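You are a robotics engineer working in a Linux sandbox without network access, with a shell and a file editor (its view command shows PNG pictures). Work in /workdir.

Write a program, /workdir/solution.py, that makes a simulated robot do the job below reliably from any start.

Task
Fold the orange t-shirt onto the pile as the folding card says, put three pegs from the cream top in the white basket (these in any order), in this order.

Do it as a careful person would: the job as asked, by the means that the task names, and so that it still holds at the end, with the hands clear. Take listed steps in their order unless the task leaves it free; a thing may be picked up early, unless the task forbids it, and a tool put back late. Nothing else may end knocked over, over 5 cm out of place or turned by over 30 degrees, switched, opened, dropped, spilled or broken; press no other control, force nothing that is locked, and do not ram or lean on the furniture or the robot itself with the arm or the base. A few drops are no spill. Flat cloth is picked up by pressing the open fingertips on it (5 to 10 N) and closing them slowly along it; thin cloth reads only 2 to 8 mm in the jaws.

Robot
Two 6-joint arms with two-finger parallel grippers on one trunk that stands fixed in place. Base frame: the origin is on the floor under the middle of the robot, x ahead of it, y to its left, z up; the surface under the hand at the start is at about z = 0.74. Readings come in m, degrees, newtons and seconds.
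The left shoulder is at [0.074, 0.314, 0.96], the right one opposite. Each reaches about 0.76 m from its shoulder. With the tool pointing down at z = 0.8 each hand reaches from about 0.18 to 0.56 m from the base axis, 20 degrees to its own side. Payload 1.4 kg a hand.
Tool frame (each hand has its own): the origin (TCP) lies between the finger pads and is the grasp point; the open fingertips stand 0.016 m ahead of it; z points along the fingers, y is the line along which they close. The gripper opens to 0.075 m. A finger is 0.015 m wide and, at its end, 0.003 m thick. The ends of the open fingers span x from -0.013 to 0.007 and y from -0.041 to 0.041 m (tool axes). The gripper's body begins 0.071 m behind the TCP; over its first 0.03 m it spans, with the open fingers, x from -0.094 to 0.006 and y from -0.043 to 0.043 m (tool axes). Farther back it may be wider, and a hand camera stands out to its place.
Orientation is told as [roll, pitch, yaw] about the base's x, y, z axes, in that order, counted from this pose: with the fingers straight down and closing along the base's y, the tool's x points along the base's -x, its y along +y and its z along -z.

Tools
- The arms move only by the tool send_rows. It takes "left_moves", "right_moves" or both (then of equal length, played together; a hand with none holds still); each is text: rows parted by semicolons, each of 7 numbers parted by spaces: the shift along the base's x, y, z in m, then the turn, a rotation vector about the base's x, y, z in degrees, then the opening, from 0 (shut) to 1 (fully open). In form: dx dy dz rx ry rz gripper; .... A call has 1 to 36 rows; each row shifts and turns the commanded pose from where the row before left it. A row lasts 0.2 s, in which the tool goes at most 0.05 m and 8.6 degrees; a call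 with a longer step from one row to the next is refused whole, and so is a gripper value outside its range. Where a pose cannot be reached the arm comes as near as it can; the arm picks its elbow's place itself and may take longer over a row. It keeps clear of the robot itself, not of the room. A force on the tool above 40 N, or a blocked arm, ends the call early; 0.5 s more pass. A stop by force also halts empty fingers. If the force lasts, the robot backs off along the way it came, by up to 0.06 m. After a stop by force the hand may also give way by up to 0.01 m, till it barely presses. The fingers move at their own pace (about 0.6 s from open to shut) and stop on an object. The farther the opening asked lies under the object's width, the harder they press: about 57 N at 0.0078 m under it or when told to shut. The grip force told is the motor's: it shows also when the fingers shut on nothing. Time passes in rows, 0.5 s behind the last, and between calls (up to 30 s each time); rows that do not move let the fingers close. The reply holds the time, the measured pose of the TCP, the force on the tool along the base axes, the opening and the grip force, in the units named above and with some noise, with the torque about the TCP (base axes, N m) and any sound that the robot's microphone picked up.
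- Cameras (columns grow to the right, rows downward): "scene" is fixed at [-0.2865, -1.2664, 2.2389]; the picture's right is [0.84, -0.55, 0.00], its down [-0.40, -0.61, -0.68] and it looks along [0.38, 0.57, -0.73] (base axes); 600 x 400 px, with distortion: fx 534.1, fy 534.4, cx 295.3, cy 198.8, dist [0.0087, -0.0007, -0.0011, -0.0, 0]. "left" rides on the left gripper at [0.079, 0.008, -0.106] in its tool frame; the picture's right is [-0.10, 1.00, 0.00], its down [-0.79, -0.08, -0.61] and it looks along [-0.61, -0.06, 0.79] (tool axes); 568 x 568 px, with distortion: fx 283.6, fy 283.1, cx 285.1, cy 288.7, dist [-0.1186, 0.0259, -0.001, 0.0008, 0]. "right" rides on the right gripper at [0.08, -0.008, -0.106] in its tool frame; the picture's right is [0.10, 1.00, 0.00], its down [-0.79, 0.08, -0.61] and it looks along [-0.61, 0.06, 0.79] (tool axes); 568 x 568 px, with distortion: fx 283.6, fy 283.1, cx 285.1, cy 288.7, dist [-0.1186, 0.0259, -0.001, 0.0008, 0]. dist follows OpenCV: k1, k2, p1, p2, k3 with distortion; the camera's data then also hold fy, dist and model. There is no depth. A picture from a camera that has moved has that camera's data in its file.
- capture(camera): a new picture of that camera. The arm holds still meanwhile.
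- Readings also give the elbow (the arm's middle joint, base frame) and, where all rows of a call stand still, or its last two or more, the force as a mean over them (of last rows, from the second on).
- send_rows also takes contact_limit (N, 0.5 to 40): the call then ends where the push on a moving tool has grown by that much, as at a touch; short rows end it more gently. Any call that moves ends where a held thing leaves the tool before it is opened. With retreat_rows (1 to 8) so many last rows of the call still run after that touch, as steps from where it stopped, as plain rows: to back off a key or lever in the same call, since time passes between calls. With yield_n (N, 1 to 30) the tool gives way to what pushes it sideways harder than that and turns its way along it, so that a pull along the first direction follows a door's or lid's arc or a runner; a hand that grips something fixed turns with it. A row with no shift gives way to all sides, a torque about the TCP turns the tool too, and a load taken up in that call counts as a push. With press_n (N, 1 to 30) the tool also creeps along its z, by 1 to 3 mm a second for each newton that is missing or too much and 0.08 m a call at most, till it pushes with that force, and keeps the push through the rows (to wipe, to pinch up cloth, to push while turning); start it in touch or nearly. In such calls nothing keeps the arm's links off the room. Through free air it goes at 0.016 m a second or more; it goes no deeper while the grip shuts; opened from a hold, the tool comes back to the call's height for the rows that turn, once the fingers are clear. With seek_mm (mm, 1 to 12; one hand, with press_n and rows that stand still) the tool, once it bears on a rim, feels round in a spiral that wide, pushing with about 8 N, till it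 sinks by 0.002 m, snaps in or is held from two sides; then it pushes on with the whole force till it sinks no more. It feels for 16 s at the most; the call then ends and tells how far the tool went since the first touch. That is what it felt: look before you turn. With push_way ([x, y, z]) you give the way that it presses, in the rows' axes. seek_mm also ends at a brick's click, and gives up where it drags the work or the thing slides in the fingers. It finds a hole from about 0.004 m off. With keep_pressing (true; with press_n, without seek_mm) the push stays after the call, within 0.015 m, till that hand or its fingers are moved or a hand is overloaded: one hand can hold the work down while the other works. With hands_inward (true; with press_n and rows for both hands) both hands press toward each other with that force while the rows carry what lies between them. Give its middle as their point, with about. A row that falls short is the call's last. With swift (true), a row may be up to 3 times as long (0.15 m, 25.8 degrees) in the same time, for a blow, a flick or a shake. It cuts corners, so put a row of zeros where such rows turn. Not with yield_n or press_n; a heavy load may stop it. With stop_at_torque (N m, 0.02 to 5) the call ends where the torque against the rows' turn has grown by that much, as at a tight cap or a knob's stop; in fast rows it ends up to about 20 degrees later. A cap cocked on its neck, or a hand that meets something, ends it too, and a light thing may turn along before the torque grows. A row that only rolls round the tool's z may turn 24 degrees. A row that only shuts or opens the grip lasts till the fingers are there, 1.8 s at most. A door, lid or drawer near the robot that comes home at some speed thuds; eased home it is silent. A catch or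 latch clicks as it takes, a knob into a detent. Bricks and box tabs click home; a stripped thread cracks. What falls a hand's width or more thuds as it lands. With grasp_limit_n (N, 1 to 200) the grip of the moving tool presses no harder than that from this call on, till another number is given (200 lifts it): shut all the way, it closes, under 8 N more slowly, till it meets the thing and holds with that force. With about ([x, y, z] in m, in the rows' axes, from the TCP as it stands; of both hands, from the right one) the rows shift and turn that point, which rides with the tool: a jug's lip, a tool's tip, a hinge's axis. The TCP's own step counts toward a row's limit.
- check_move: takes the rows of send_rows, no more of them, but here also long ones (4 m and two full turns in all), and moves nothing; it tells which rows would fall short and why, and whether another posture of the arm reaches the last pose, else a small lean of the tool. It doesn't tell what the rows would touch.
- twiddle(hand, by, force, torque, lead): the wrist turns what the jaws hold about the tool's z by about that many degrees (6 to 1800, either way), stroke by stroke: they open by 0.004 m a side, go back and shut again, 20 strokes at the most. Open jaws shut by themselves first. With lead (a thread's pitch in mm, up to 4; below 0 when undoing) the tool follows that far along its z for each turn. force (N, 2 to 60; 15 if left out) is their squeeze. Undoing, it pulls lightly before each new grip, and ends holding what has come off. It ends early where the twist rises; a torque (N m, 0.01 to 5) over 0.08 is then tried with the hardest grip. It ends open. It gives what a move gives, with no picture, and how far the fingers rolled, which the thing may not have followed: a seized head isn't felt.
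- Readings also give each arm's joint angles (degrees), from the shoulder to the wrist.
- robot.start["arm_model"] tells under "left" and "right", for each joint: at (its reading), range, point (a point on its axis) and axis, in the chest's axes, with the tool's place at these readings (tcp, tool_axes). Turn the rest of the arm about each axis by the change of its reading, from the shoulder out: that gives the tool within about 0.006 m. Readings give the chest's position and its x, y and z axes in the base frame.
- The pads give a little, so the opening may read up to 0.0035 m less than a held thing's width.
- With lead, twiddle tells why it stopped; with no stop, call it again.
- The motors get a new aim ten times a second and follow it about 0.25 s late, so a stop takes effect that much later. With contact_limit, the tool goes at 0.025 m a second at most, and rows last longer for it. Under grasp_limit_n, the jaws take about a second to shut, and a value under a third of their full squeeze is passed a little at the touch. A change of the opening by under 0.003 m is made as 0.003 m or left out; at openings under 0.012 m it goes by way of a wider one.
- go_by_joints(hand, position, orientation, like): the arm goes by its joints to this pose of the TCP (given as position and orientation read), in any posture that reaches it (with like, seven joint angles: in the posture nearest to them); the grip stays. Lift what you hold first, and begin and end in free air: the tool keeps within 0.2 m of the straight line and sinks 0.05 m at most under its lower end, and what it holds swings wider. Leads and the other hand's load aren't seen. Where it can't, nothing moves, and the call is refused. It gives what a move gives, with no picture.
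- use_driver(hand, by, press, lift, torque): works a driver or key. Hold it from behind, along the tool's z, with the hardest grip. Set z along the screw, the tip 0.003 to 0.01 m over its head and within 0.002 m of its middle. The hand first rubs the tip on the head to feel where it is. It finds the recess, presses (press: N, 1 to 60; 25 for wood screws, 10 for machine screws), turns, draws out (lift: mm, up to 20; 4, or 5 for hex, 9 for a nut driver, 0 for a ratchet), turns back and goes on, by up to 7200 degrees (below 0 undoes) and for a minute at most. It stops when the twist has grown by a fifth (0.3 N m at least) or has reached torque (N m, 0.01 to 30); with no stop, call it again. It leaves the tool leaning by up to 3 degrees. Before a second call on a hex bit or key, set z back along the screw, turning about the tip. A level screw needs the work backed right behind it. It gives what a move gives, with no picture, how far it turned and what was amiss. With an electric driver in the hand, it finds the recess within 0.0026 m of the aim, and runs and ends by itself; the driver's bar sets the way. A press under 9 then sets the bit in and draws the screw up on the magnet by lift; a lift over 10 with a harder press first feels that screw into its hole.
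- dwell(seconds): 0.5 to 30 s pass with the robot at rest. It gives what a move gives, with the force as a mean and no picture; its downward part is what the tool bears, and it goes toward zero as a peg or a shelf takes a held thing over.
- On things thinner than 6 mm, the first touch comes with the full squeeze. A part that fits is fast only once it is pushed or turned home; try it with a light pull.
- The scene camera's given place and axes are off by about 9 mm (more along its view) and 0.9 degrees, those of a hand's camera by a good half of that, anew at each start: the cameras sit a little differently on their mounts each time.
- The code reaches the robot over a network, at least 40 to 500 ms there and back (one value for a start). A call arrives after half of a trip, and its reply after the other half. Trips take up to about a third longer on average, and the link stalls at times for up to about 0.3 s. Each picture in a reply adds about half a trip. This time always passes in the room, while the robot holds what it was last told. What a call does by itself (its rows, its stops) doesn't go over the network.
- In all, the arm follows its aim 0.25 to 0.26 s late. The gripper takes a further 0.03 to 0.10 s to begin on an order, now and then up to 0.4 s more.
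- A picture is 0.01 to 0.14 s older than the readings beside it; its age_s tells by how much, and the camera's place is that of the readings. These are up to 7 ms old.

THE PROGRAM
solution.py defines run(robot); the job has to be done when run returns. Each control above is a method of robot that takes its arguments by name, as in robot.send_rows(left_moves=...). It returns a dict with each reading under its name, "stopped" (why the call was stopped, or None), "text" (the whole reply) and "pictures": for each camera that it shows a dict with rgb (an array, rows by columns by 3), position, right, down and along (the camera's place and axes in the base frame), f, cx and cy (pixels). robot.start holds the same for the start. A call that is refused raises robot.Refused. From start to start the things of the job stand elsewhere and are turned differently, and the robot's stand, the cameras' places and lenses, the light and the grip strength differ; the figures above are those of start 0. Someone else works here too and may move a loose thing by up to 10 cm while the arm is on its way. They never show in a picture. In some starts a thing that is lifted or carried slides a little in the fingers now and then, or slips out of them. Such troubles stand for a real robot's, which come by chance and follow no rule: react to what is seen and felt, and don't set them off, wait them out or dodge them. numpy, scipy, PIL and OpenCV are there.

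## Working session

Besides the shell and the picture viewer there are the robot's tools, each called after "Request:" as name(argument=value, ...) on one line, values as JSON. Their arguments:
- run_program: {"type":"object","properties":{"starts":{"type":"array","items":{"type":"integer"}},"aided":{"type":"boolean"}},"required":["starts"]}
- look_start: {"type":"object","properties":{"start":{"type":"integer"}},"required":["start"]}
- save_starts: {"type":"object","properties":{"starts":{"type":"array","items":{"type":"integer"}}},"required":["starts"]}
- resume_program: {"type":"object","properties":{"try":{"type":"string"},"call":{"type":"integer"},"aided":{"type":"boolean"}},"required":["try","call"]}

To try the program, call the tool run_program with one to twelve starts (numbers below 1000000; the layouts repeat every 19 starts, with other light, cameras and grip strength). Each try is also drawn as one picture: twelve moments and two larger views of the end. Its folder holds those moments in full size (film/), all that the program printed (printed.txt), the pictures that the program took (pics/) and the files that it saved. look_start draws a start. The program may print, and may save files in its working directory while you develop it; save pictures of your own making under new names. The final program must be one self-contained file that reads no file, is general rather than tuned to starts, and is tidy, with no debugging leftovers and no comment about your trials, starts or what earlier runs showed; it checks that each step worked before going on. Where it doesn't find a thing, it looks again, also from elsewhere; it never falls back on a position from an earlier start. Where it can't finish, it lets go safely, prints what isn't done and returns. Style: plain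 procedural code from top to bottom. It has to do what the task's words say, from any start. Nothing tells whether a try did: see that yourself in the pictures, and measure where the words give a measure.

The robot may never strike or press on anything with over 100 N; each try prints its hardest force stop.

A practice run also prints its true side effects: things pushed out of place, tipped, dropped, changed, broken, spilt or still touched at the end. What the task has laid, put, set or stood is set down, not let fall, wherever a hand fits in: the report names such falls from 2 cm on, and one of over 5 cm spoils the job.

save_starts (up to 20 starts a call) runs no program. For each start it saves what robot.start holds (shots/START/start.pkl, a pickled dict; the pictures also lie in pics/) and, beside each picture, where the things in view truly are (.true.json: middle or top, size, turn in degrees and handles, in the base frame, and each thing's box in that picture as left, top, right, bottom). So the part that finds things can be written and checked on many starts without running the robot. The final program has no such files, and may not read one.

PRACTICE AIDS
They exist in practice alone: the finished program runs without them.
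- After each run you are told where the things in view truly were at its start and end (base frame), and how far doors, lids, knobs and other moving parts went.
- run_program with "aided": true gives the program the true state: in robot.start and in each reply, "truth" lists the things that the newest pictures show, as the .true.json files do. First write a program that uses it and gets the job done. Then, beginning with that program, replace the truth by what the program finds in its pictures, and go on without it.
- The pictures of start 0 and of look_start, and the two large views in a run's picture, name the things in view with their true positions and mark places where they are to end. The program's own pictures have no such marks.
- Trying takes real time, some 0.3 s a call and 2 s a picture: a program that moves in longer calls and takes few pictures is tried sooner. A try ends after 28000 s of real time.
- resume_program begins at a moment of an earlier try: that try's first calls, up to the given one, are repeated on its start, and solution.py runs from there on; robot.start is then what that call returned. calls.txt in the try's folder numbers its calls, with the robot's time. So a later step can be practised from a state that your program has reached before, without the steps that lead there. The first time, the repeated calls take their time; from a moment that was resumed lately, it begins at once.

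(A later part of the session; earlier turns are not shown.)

```bash
cd /workdir && ls && wc -l *.py
```

```text
D.pkl
b1.py
b2.py
build.sh
clear.py
cloth.py
consts.py
core.py
crop.py
ctop.py
dev.py
exp.py
fold.py
fric.py
half.py
hm.py
kin.py
lay.py
lib0.py
meas.py
mock.py
mont.py
obs.py
old
pegs.py
pics
row.py
runs
see.py
sheet.py
shots
solution.py
start0
stiff.py
top.py
tr.py
v
views.pkl
viz.py
xfer.py
zoom.py
    14 b1.py
    19 b2.py
    16 clear.py
   228 cloth.py
    24 consts.py
   534 core.py
    15 crop.py
    21 ctop.py
    81 dev.py
    51 exp.py
   136 fold.py
    31 fric.py
    93 half.py
    41 hm.py
    32 kin.py
    35 lay.py
    50 lib0.py
    32 meas.py
    77 mock.py
    13 mont.py
    14 obs.py
   207 pegs.py
    14 row.py
    85 see.py
    28 sheet.py
  1566 solution.py
    27 stiff.py
    16 top.py
    10 tr.py
    56 viz.py
   127 xfer.py
    16 zoom.py
  3709 total
```

```bash
cd /workdir && cat core.py consts.py
```

```text
import cv2
import numpy as np
from scipy.spatial.transform import Rotation

HANDS = ("left", "right")
SIDE = {"left": 1.0, "right": -1.0}
TABLE = 0.74
CLOTH = TABLE + 0.002
TIP = 0.016
FULL_OPEN = 0.075
FAST = 0.04
DOWN = np.diag([-1.0, 1.0, -1.0])
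UP = np.array([0.0, 0.0, 1.0])
JOINTS = [0, 1, 3, 4, 5, 6]
WRIST_SAG = 0.021
SQUARE_ARM = np.radians([0, 0, 90, 90, 90, 0])
STIFFNESS = np.array([80.0, 80.0, 80.0, 10.0, 10.0, 10.0])
FRICTION = np.radians([0.2, 0.85, 0.6, 0.7, 0.4, 0.8])

# Four corners of the gripper's body and its camera, in the tool's axes, and where each meets the robot's platform.
HAND_CORNERS = np.array([[0, 0.055, -0.071], [0, -0.055, -0.071], [-0.094, 0.055, -0.071], [-0.094, -0.055, -0.071],
                         [0.079, 0, -0.106]])
PLATFORM_FRONT = np.array([0.172, 0.172, 0.172, 0.172, 0.192])
PLATFORM_TOP = np.array([0.93, 0.93, 0.93, 0.93, 0.885])

# Half the outline of the flat t-shirt: u from the hem to the collar, v from its middle line.
HALF_OUTLINE = np.array([[0.0, 0.1665], [0.261, 0.1651], [0.2446, 0.2013], [0.3407, 0.2561], [0.3974, 0.1521],
                         [0.4312, 0.066], [0.4423, 0.0527], [0.4308, 0.032], [0.4266, 0.0]])
OUTLINE = np.vstack([HALF_OUTLINE, (HALF_OUTLINE * [1, -1])[-2::-1]])


class Trouble(Exception):
    """A step could not be done."""


# ---------------------------------------------------------------- geometry

def turn(vector):
    return cv2.Rodrigues(np.asarray(vector, float))[0]


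def turn_vector(matrix):
    return Rotation.from_matrix(matrix).as_rotvec()


def unit(vector):
    return np.asarray(vector, float) / max(np.linalg.norm(vector), 1e-9)


def heading(angle):
    return np.array([np.cos(angle), np.sin(angle)])


def bearing(vector):
    return np.arctan2(vector[1], vector[0])


def wrap(angle, period=2 * np.pi):
    return (angle + period / 2) % period - period / 2


def at(xy, z):
    return np.array([xy[0], xy[1], z])


def to_world(frame, points):
    """frame is (x, y, angle) on the table."""
    c, s = heading(frame[2])
    return np.asarray(points, float) @ np.array([[c, s], [-s, c]]) + frame[:2]


def to_frame(frame, points):
    c, s = heading(frame[2])
    return (np.asarray(points, float)[..., :2] - frame[:2]) @ np.array([[c, -s], [s, c]])


def tool_axes(yaw, lean=0.0, roll=0.0):
    """Fingers down, turned by yaw, their tips swung ahead by lean and to the left by roll."""
    return turn([0, 0, yaw]) @ turn([roll, 0, 0]) @ turn([0, -lean, 0]) @ DOWN


# ---------------------------------------------------------------- the arms

def forward(arm, q):
    """TCP, tool axes, and the joints' points and axes at the joint angles q."""
    axes, shift, points, directions = np.eye(3), np.zeros(3), [], []
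    for point, axis, angle in zip(arm["points"], arm["axes"], q - arm["at"]):
        points.append(axes @ point + shift)
        directions.append(axes @ axis)
        axes = axes @ turn(axis * angle)
        shift = points[-1] - axes @ point
    return axes @ arm["tcp"] + shift, axes @ arm["tool"], np.array(points), np.array(directions)


def true_forward(arm, q):
    """As forward, from the joints' readings, with the calibrated offsets, the wrist's sag and the arm's true stand."""
    q = q + arm["offsets"]
    q[3] -= WRIST_SAG * np.sin(np.sum((q - SQUARE_ARM)[1:4]))
    tcp, tool, points, directions = forward(arm, q)
    tilt, foot = turn(arm["stand"][:3]), arm["points"][0]
    shift = foot - tilt @ foot + arm["stand"][3:]
    return tilt @ tcp + shift, tilt @ tool, points @ tilt.T + shift, directions @ tilt.T


def inverse(arm, tip, axes):
    """Joint readings that truly put the fingertips there, and how much room they leave (below 0: out of reach)."""
    tcp, tool, points, directions = arm["square"]
    untilt = turn(-arm["stand"][:3])
    tip, axes = points[0] + untilt @ (tip - arm["stand"][3:] - points[0]), untilt @ axes
    wrist0 = at(points[5], points[4][2])
    wrist = tip - TIP * axes[:, 2] - axes @ tool.T @ (tcp - wrist0)
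    swing = bearing(wrist - points[0])
    m = turn([0, 0, -swing]) @ axes @ tool.T
    pitch, side, roll = np.arctan2(m[0, 2], m[2, 2]), -np.arcsin(np.clip(m[1, 2], -1, 1)), np.arctan2(m[1, 0], m[1, 1])
    link = points[3][2] - wrist0[2]
    out = np.linalg.norm((wrist - points[0])[:2]) + link * np.sin(pitch) - (points[1][0] - points[0][0])
    rise = wrist[2] + link * np.cos(pitch) - points[1][2]
    upper, fore = points[2] - points[1], points[3] - points[2]
    a, b, span = np.linalg.norm(upper), np.linalg.norm(fore), np.hypot(out, rise)
    bend = np.arccos(np.clip((span ** 2 - a * a - b * b) / (2 * a * b), -1, 1))
    shoulder = np.arctan2(out, rise) - np.arctan2(b * np.sin(bend), a + b * np.cos(bend))
    elbow = bend - np.arctan2(fore[0], fore[2])
    change = np.array([swing * directions[0][2], shoulder, elbow, pitch + WRIST_SAG * np.sin(pitch) - shoulder - elbow,
                       side * directions[4][0], roll * directions[5][2]])
    q = SQUARE_ARM + change - arm["offsets"]
    room = min(np.min(q - arm["range"][:, 0]), np.min(arm["range"][:, 1] - q), 2.8 * (a + b - span))
    return q, room


def make_arm(start, hand):
    model, chest = start["arm_model"][hand], np.array(start["chest position"])
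    arm = {"at": np.radians(model["at"])[JOINTS], "range": np.radians(model["range"])[JOINTS],
           "points": np.array(model["point"])[JOINTS] + chest,
           "axes": np.array([unit(model["axis"][j]) for j in JOINTS]), "tcp": np.array(model["tcp"]) + chest,
           "tool": Rotation.from_matrix(np.array(model["tool_axes"]).T).as_matrix(),
           "offsets": np.zeros(6), "mount": np.zeros(6), "stand": np.zeros(6),
           "grip": min(1.0, start[hand + "_width"] / FULL_OPEN)}
    arm["square"] = forward(arm, SQUARE_ARM)
    arm["base"] = arm["points"][0][:2]
    take_reading(arm, start, hand)
    return arm


def take_reading(arm, reply, hand):
    """Makes the measured pose the commanded one."""
    arm.update(command=read_pose(reply, hand), aim=read_joints(reply, hand), drag=np.zeros(6), trim=np.zeros(3))


def read_pose(reply, hand):
    axes = Rotation.from_euler("xyz", reply[hand + "_orientation"], degrees=True).as_matrix() @ DOWN
    return np.array(reply[hand + "_position"]), axes


def read_joints(reply, hand):
    return np.radians(reply[hand + "_joint angles"])[JOINTS]


def true_pose(job, hand):
    """Where the fingertips and the tool's axes truly are."""
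    tcp, axes = true_forward(job[hand], read_joints(job["reply"], hand))[:2]
    return tcp + TIP * axes[:, 2], axes


def body_gap(job, hand, tip, axes):
    """How far the gripper and its camera stay in front of the robot's own platform."""
    tcp, tool = forward(job[hand], inverse(job[hand], tip, axes)[0])[:2]
    points = tcp + HAND_CORNERS @ tool.T
    return np.min(np.maximum(points[:, 0] - PLATFORM_FRONT, points[:, 2] - PLATFORM_TOP))


def reaches(job, hand, tip, axes, margin=0.04):
    return inverse(job[hand], tip, axes)[1] > margin and body_gap(job, hand, tip, axes) > 0


def command_for(arm, tip, axes, push=0.0):
    """The next pose to command so that the fingertips get there and press down with this force.

    It allows for the joints' springiness and for the friction that holds each joint back.
    """
    q = inverse(arm, tip + arm["trim"], axes)[0]
    tcp, tool, pivots, directions = forward(arm, q)
    q = q - push * np.cross(directions, tcp + TIP * tool[:, 2] - pivots)[:, 2] / STIFFNESS
    arm["drag"], arm["aim"] = np.clip(arm["drag"] + 4 * (q - arm["aim"]), -FRICTION, FRICTION), q
    return forward(arm, q + arm["drag"])[:2]


def row_text(rows):
    return "; ".join(" ".join(f"{value:.5f}" for value in row) for row in rows)


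def play(job, paths, **options):
    """Sends a row for each (fingertips, axes, opening[, push]) of each hand's path; tells whether all were run."""
    commands = {hand: [job[hand]["command"] + (job[hand]["grip"],)]
                + [command_for(job[hand], tip, axes, *push) + (grip,) for tip, axes, grip, *push in path]
                for hand, path in paths.items()}
    rows = {hand: [] for hand in paths}
    for i in range(len(next(iter(paths.values())))):
        steps = {hand: np.r_[c[i + 1][0] - c[i][0], np.degrees(turn_vector(c[i + 1][1] @ c[i][1].T))]
                 for hand, c in commands.items()}
        parts = int(max(max(np.linalg.norm(s[:3]) / 0.049, np.linalg.norm(s[3:]) / 8.5) for s in steps.values())) + 1
        for hand, step in steps.items():
            grips = np.linspace(commands[hand][i][2], commands[hand][i + 1][2], parts + 1)[1:]
            rows[hand] += [np.r_[step / parts, np.clip(grip, 0, 1)] for grip in grips]
    whole = True
    for first in range(0, len(next(iter(rows.values()))), 36):
        reply = job["robot"].send_rows(**{hand + "_moves": row_text(rows[hand][first:first + 36]) for hand in rows},
                                       **options)
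        job["reply"] = reply
        whole = not reply["stopped"] and "approached as far" not in reply["text"]
        if not whole:
            break
    for hand, path in paths.items():
        arm = job[hand]
        arm["command"], arm["grip"], arm["goal"] = commands[hand][-1][:2], path[-1][2], path[-1][:2]
        if not whole:
            take_reading(arm, reply, hand)
            arm["goal"] = true_pose(job, hand)
    return whole


def carry(job, paths):
    """As play, but goes on from where a passing stop has left the hands."""
    for _ in range(3):
        if play(job, paths):
            return True
        gaps = sum(np.linalg.norm([pose[0] - job[hand]["goal"][0] for pose in path], axis=1) for hand, path in paths.items())
        paths = {hand: path[int(gaps.argmin()):] for hand, path in paths.items()}
    return False


def shortfall(job, hand):
    return job[hand]["goal"][0] - true_pose(job, hand)[0]


def trim(job, hands, weights=1.0):
    """Adds to the coming commands what the soft joints have fallen short of the goal."""
    for hand in hands:
        job[hand]["trim"] = job[hand]["trim"] + np.clip(shortfall(job, hand) * weights, -0.015, 0.015)


def between(first, second, share):
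    return (first[0] + share * (second[0] - first[0]),
            turn(share * turn_vector(second[1] @ first[1].T)) @ first[1], first[2] + share * (second[2] - first[2]))


def lay_out(job, legs):
    """legs is a list of (speed in m a row, {hand: (fingertips, axes, opening)}); None keeps what was before."""
    hands = [hand for hand in HANDS if any(hand in goals for _, goals in legs)]
    now = {hand: job[hand]["goal"] + (job[hand]["grip"],) for hand in hands}
    paths = {hand: [] for hand in hands}
    for speed, goals in legs:
        then = {hand: tuple(old if new is None else new for old, new in zip(now[hand], goals.get(hand, now[hand])))
                for hand in hands}
        count = 1 + int(max(max(np.linalg.norm(then[hand][0] - now[hand][0]) / speed,
                                np.linalg.norm(turn_vector(then[hand][1] @ now[hand][1].T)) / 0.125) for hand in hands))
        for hand in hands:
            paths[hand] += [between(now[hand], then[hand], (i + 1) / count) for i in range(count)]
        now = then
    return paths


def move(job, *legs):
    paths = lay_out(job, legs)
    for hand in paths:
        job[hand]["trim"] = np.zeros(3)
    return carry(job, paths)


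# ---------------------------------------------------------------- the cameras

def as_view(job, name, picture):
    view = dict(picture, name=name)
    view["given"] = (np.array(picture["position"], float),
                     Rotation.from_matrix(np.array([picture["right"], picture["down"], picture["along"]]).T).as_matrix())
    if name in HANDS:
        tcp, axes = read_pose(job["reply"], name)
        view["q"] = read_joints(job["reply"], name)
        view["on_tool"] = (axes.T @ (view["given"][0] - tcp), axes.T @ view["given"][1])
    view["wobble"] = np.zeros(3)
    place_camera(job, view)
    return view


def place_camera(job, view):
    """Sets the view's true place and axes from the calibration."""
    if view["name"] in HANDS:
        arm = job[view["name"]]
        tcp, tool, points, directions = true_forward(arm, view["q"])
        view["place"] = tcp + tool @ (view["on_tool"][0] + arm["mount"][3:])
        view["axes"] = turn(view["wobble"]) @ tool @ turn(arm["mount"][:3]) @ view["on_tool"][1]
        view["chain"] = (tool, points, directions)
    else:
        view["place"] = view["given"][0] + job["scene_mount"][3:]
        view["axes"] = turn(job["scene_mount"][:3]) @ view["given"][1]


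def look(job, name):
    return as_view(job, name, job["robot"].capture(camera=name)["pictures"][name])


def project(view, points):
    local = (np.asarray(points, float) - view["place"]) @ view["axes"]
    depth = np.maximum(local[..., 2], 1e-3)
    x, y = local[..., 0] / depth, local[..., 1] / depth
    k1, k2, p1, p2, k3 = view.get("dist", np.zeros(5))
    r2 = np.minimum(x * x + y * y, 4.0)
    radial = 1 + r2 * (k1 + r2 * (k2 + r2 * k3))
    pixels = np.stack([view["f"] * (x * radial + 2 * p1 * x * y + p2 * (r2 + 2 * x * x)) + view["cx"],
                       view.get("fy", view["f"]) * (y * radial + p1 * (r2 + 2 * y * y) + 2 * p2 * x * y) + view["cy"]], -1)
    pixels[(local[..., 2] < 0.01) | (r2 >= 4.0)] = -1000
    return pixels


def sight_lines(view, pixels):
    """Directions of these pixels in the camera's own axes."""
    matrix = np.array([[view["f"], 0, view["cx"]], [0, view.get("fy", view["f"]), view["cy"]], [0, 0, 1]])
    flat = cv2.undistortPointsIter(np.asarray(pixels, float).reshape(-1, 1, 2), matrix,
                                   np.array(view.get("dist", np.zeros(5)), float), None, None, (3, 20, 1e-6))[:, 0]
    return np.c_[flat, np.ones(len(flat))]


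def on_level(view, lines, z):
    rays = lines @ view["axes"].T
    return view["place"] + rays * ((z - view["place"][2]) / np.minimum(rays[:, 2], -0.02))[:, None]


def grid(frame, u_range, v_range, cell):
    u, v = np.meshgrid(np.arange(*u_range, cell), np.arange(*v_range, cell), indexing="ij")
    return to_world(frame, np.stack([u, v], -1))


def sample(view, image, points, z):
    """What the image shows at these table points, taken to lie at the height z; 0 outside the picture."""
    pixels = project(view, np.dstack([points, np.full(points.shape[:2], z)])).astype(np.float32)
    return cv2.remap(image, pixels[..., 0], pixels[..., 1], cv2.INTER_LINEAR)


def smooth(view):
    if "smooth" not in view:
        view["smooth"] = cv2.GaussianBlur(view["rgb"].astype(np.float32), (0, 0), 0.7)
    return view["smooth"]


def orange_mask(view):
    r, g, b = np.moveaxis(smooth(view), -1, 0)
    mask = (r - b > 0.40 * (r + b + 12)) & (g > 0.45 * r) & (g < 0.95 * r) & (r > 45)
    return cv2.morphologyEx(mask.astype(np.uint8), cv2.MORPH_OPEN, np.ones((3, 3), np.uint8))


def bare_mask(view):
    """Light, nearly grey pixels: the table top and the like, but not the robot's dark parts."""
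    r, g, b = np.moveaxis(smooth(view), -1, 0)
    return ((np.abs(r - b) < 0.3 * (r + b)) & (g > 0.55 * np.percentile(g[::4, ::4], 85))).astype(np.uint8)


def orange_edges(view, step=3):
    """Sight lines to the places where orange cloth borders on the light table, and to points just outside them."""
    mask, image = orange_mask(view), smooth(view)
    contours = [c[::step, 0] for c in cv2.findContours(mask, cv2.RETR_LIST, cv2.CHAIN_APPROX_NONE)[0] if len(c) > 40]
    pixels = np.vstack(contours + [np.zeros((0, 2), int)])
    pixels = pixels[np.all((pixels > 6) & (pixels < np.array(mask.shape[::-1]) - 7), axis=1)]
    if len(pixels) == 0:
        return np.zeros((0, 3)), np.zeros((0, 3))
    soft = cv2.GaussianBlur(mask.astype(np.float32), (0, 0), 1.5)
    outward = -np.stack([cv2.Sobel(soft, cv2.CV_32F, *d)[pixels[:, 1], pixels[:, 0]] for d in ((1, 0), (0, 1))], 1)
    outward /= np.linalg.norm(outward, axis=1)[:, None] + 1e-9
    across = (pixels[:, None] + outward[:, None] * np.arange(-4, 5.1, 0.5)[None, :, None]).astype(np.float32)
    profile = cv2.remap(image, across[..., 0], across[..., 1], cv2.INTER_LINEAR)
    inside, outside = profile[:, :2].mean(1), profile[:, -2:].mean(1)
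    clear = (outside[:, 1] > 0.75 * inside[:, 1]) & (outside[:, 2] > inside[:, 2] + 25)
    blue = (profile[..., 2] - inside[:, 2:]) / np.maximum(outside[:, 2:] - inside[:, 2:], 1)
    edge = pixels + outward * (0.5 * np.clip(1 - blue, 0, 1).sum(1) - 4.25)[:, None]
    along = outward[:, ::-1] * [1, -1]
    return sight_lines(view, edge)[clear], sight_lines(view, edge + along)[clear]


def edges_on_table(view, low=CLOTH, high=CLOTH):
    """The cloth's edge as points with their outward normals: low where it faces the camera, else high."""
    if "edges" not in view:
        view["edges"] = orange_edges(view)
    points, beside = (on_level(view, lines, low) for lines in view["edges"])
    along = (beside - points)[:, :2]
    normals = along[:, ::-1] * [1, -1] / (np.linalg.norm(along, axis=1)[:, None] + 1e-9)
    facing = (normals * (view["place"] - points)[:, :2]).sum(1) > 0
    return on_level(view, view["edges"][0], np.where(facing, low, high)), normals


def match_outline(frame, outline, points, normals, used=None):
    """For each edge point: its distance outside the nearest side that faces its way, that side's normal, and the gap."""
    corners = to_world(frame, outline)
    sides = np.roll(corners, -1, 0) - corners
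    lengths = np.linalg.norm(sides, axis=1)
    facing = sides[:, ::-1] * [-1, 1] / lengths[:, None]
    offset = points[:, None, :2] - corners
    share = np.clip((offset * sides).sum(-1) / lengths ** 2, 0, 1)
    gap = np.linalg.norm(offset - share[..., None] * sides, axis=-1) + (normals @ facing.T < 0.75)
    if used is not None:
        gap[:, ~used] += 1
    side, each = gap.argmin(1), np.arange(len(points))
    return (offset[each, side] * facing[side]).sum(1), facing[side], gap[each, side]


def rectangle(length, width):
    return np.array([[-1, 1], [1, 1], [1, -1], [-1, -1]]) * [length / 2, width / 2]


def orange_votes(view):
    return orange_mask(view).astype(np.float32) - bare_mask(view)


def find_shape(views, votes_in, outline, angles, z, apart_from=None):
    """The frame in which this outline has most votes for it inside and most against it around, and its score up to 1."""
    cell, origin = 0.008, np.array([-0.2, -1.3, 0.0])
    points = grid(origin, (0, 1.5), (0, 2.4), cell)
    votes = np.clip(sum(sample(view, votes_in(view), points, z) for view in views), -1, 1)
    if apart_from is not None:
        cv2.fillPoly(votes, [np.round((apart_from - origin[:2])[:, ::-1] / cell).astype(np.int32)], -1.0)
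    middle, best = (outline.min(0) + outline.max(0)) / 2, (-np.inf, None)
    for angle in np.radians(angles):
        shape = np.zeros((85, 85), np.float32)
        corners = to_world(np.array([0, 0, angle]), outline - middle) / cell + 42
        cv2.fillPoly(shape, [np.round(corners[:, ::-1]).astype(np.int32)], 1.0)
        rim = cv2.dilate(shape, np.ones((7, 7), np.uint8)) - shape
        score = cv2.matchTemplate(votes, shape - rim, cv2.TM_CCORR) / (shape.sum() + rim.sum())
        i, j = np.unravel_index(score.argmax(), score.shape)
        if score[i, j] > best[0]:
            centre = origin[:2] + (np.array([i, j]) + 42) * cell
            best = (score[i, j], np.r_[centre - middle[0] * heading(angle), angle])
    return best[1], best[0]


def calibrate(job, views, shirt, touches=()):
    """Fits the shirt's frame, the joints' offsets and the cameras' mounts so that all views show the shirt's outline,
    and so that the fingertips lie on it at the touches (hand, joint readings).

    Returns the frame and, for each view, how many edge points agree with it.
    """
    arm_spread = np.r_[np.radians([0.8, 1.2, 1.6, 2.8, 2.3, 1.8]), [0.006] * 3, [0.003] * 3,
                       0.009, 0.007, 0.0001, 0.006, 0.005, 0.004]
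    spread = np.r_[0.05, 0.05, 0.1, [0.016] * 3, [0.012] * 3, arm_spread, arm_spread, [0.003] * 3 * len(views)]
    first = {"left": 9, "right": 27}
    x = np.concatenate([np.zeros(3), job["scene_mount"]] + [job[hand][key] for hand in HANDS for key in ("offsets", "mount", "stand")]
                       + [view["wobble"] for view in views])
    for scale in (40, 40, 30, 30, 20, 20, 14, 10, 7, 5, 3.5, 2.5, 2, 1.5, 1.5):
        normal, pull, agreeing = np.diag(spread ** -2.0), -x / spread ** 2, []
        frame = shirt + x[:3]
        for k, view in enumerate(views):
            place_camera(job, view)
            points, normals = edges_on_table(view)
            error, facing, gap = match_outline(frame, OUTLINE, points, normals)
            rays = points - view["place"]
            distance = np.linalg.norm(rays, axis=1)
            pixel = distance ** 2 / -rays[:, 2] / view["f"]
            push = np.c_[facing, -(facing * rays[:, :2]).sum(1) / rays[:, 2]]
            slope = np.zeros((len(points), len(x)))
            lever = points[:, :2] - frame[:2]
            slope[:, :3] = -np.c_[facing, lever[:, 0] * facing[:, 1] - lever[:, 1] * facing[:, 0]]
            swing = np.cross(rays, push)
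            if view["name"] in HANDS:
                tool, pivots, directions = view["chain"]
                by_joint = (np.cross(points[:, None] - pivots, push[:, None]) * directions).sum(-1)
                i = first[view["name"]]
                slope[:, i:i + 18] = np.c_[by_joint, swing @ tool, push @ tool, np.cross(points - pivots[0], push), push]
                slope[:, 45 + 3 * k:48 + 3 * k] = swing
            else:
                slope[:, 3:9] = np.c_[swing, push]
            near = pixel * (scale if view["name"] in HANDS else max(0.3 * scale, 1.0))
            weight = (distance < 2.5) / (1 + (gap / near) ** 2) ** 2 / (2 * pixel + 1.5 * near) ** 2
            normal += slope.T @ (slope * weight[:, None])
            pull -= slope.T @ (error * weight)
            agreeing.append(int((gap < near).sum()))
        for hand, q in touches:
            tcp, tool, pivots, directions = true_forward(job[hand], q)
            tip, slope = tcp + TIP * tool[:, 2], np.zeros(len(x))
            slope[first[hand]:first[hand] + 18] = np.r_[np.cross(directions, tip - pivots)[:, 2], np.zeros(6),
                                                        np.cross(tip - pivots[0], UP), UP]
            normal += np.outer(slope, slope) / 0.0005 ** 2
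            pull -= slope * (tip[2] - CLOTH) / 0.0005 ** 2
        x += np.linalg.solve(normal, pull)
        job["scene_mount"] = x[3:9].copy()
        for hand, i in first.items():
            job[hand]["offsets"], job[hand]["mount"], job[hand]["stand"] = x[i:i + 18].reshape(3, 6).copy()
        for k, view in enumerate(views):
            view["wobble"] = x[45 + 3 * k:48 + 3 * k].copy()
    for view in views:
        place_camera(job, view)
    for hand in HANDS:
        job[hand]["goal"] = true_pose(job, hand)
    return shirt + x[:3], agreeing


def within_reach(job, hand, tip, axes, most_lean=0.6):
    """The pose leaned away from the arm's base as far as needed, and shifted if that is not enough."""
    outward = at(unit(tip[:2] - job[hand]["base"]), 0)
    for back in (0, 0.01, 0.02, 0.03, 0.045, 0.06, 0.08, 0.11, 0.15, 0.2, 0.3):
        for lean in np.arange(0, most_lean + 1e-6, 0.02):
            place, leaned = tip - back * outward, turn(lean * np.cross(outward, UP)) @ axes
            if inverse(job[hand], place, leaned)[1] > 0.07:
                while body_gap(job, hand, place, leaned) < 0:
                    place = place + [0.002, 0, 0]
                return place, leaned
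    raise Trouble("a place is out of the arm's reach")


def travel(job, goals):
    """Swings the hands through free air to (fingertips, axes, opening), each joint turning evenly."""
    ends = {hand: np.array([inverse(job[hand], *pose[:2])[0] for pose in (job[hand]["goal"], goal)])
            for hand, goal in goals.items()}
    count = 2 + int(max(np.max(np.abs(last - first) * [12, 10, 10, 8, 8, 7]) for first, last in ends.values()))
    paths = {}
    for hand, (first, last) in ends.items():
        poses = [true_forward(job[hand], q)[:2] for q in np.linspace(first, last, count)[1:]]
        lowest = min(job[hand]["goal"][0][2], goals[hand][0][2])
        tips = [tcp + TIP * axes[:, 2] for tcp, axes in poses]
        paths[hand] = [within_reach(job, hand, at(tip, max(tip[2], lowest)), axes) + (goals[hand][2],)
                       for tip, (_, axes) in zip(tips, poses)] + [goals[hand]]
        job[hand]["trim"] = np.zeros(3)
    return carry(job, paths)


def visit(job, poses, grip=1.0):
    """Takes the hands to (fingertips, yaw, lean) and returns their pictures."""
    move(job, (FAST, {hand: within_reach(job, hand, np.array(tip), tool_axes(yaw, lean)) + (grip,)
                      for hand, (tip, yaw, lean) in poses.items()}), (FAST, {}))
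    return [look(job, hand) for hand in poses]


def begin(robot):
    job = {"robot": robot, "reply": robot.start, "scene_mount": np.zeros(6)}
    for hand in HANDS:
        job[hand] = make_arm(robot.start, hand)
        job[hand]["goal"] = true_pose(job, hand)
    job["opening views"] = [as_view(job, hand, robot.start["pictures"][hand]) for hand in HANDS]
    return job

SHOULDERS = 0.4312
MIDDLE = np.array([0.22, 0.0])
HALF_WIDTH = 0.088
STRIP = np.array([[0.0, 0.09], [0.422, 0.09], [0.4312, 0.066], [0.4423, 0.0527], [0.4308, 0.032], [0.4266, 0.0],
                  [0.4308, -0.032], [0.4423, -0.0527], [0.4312, -0.066], [0.422, -0.09], [0.0, -0.09]])
PACKET = np.array([[0, 0.094], [0.22, 0.094], [0.22, -0.094], [0, -0.094]])
PACKET_MIDDLE = np.array([0.10, 0.0])
PILE = np.array([[-0.1145, 0.0945], [0.1145, 0.0945], [0.1145, -0.0945], [-0.1145, -0.0945]])
PILE_TOP = TABLE + 0.042
STRIP_HEIGHTS = (TABLE + 0.004, TABLE + 0.006)
PACKET_HEIGHTS = (TABLE + 0.007, TABLE + 0.016)
PILE_HEIGHTS = (TABLE + 0.010, TABLE + 0.032)
PINCH = 0.036
PINCH_FORCE = 7.0
SLIDE_FORCE = 4.5
SHOULDER_GRIP = np.array([0.014, 0.072])
TRAIL = 0.093
BASKET = np.array([[-0.0975, 0.1075], [0.0975, 0.1075], [0.0975, -0.1075], [-0.0975, -0.1075]])
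BASKET_FLOOR = TABLE + 0.004
BASKET_RIM = TABLE + 0.05
PEG = np.array([0.036, 0.0085])
PEG_OPENING = 0.042
VAR = {}
```

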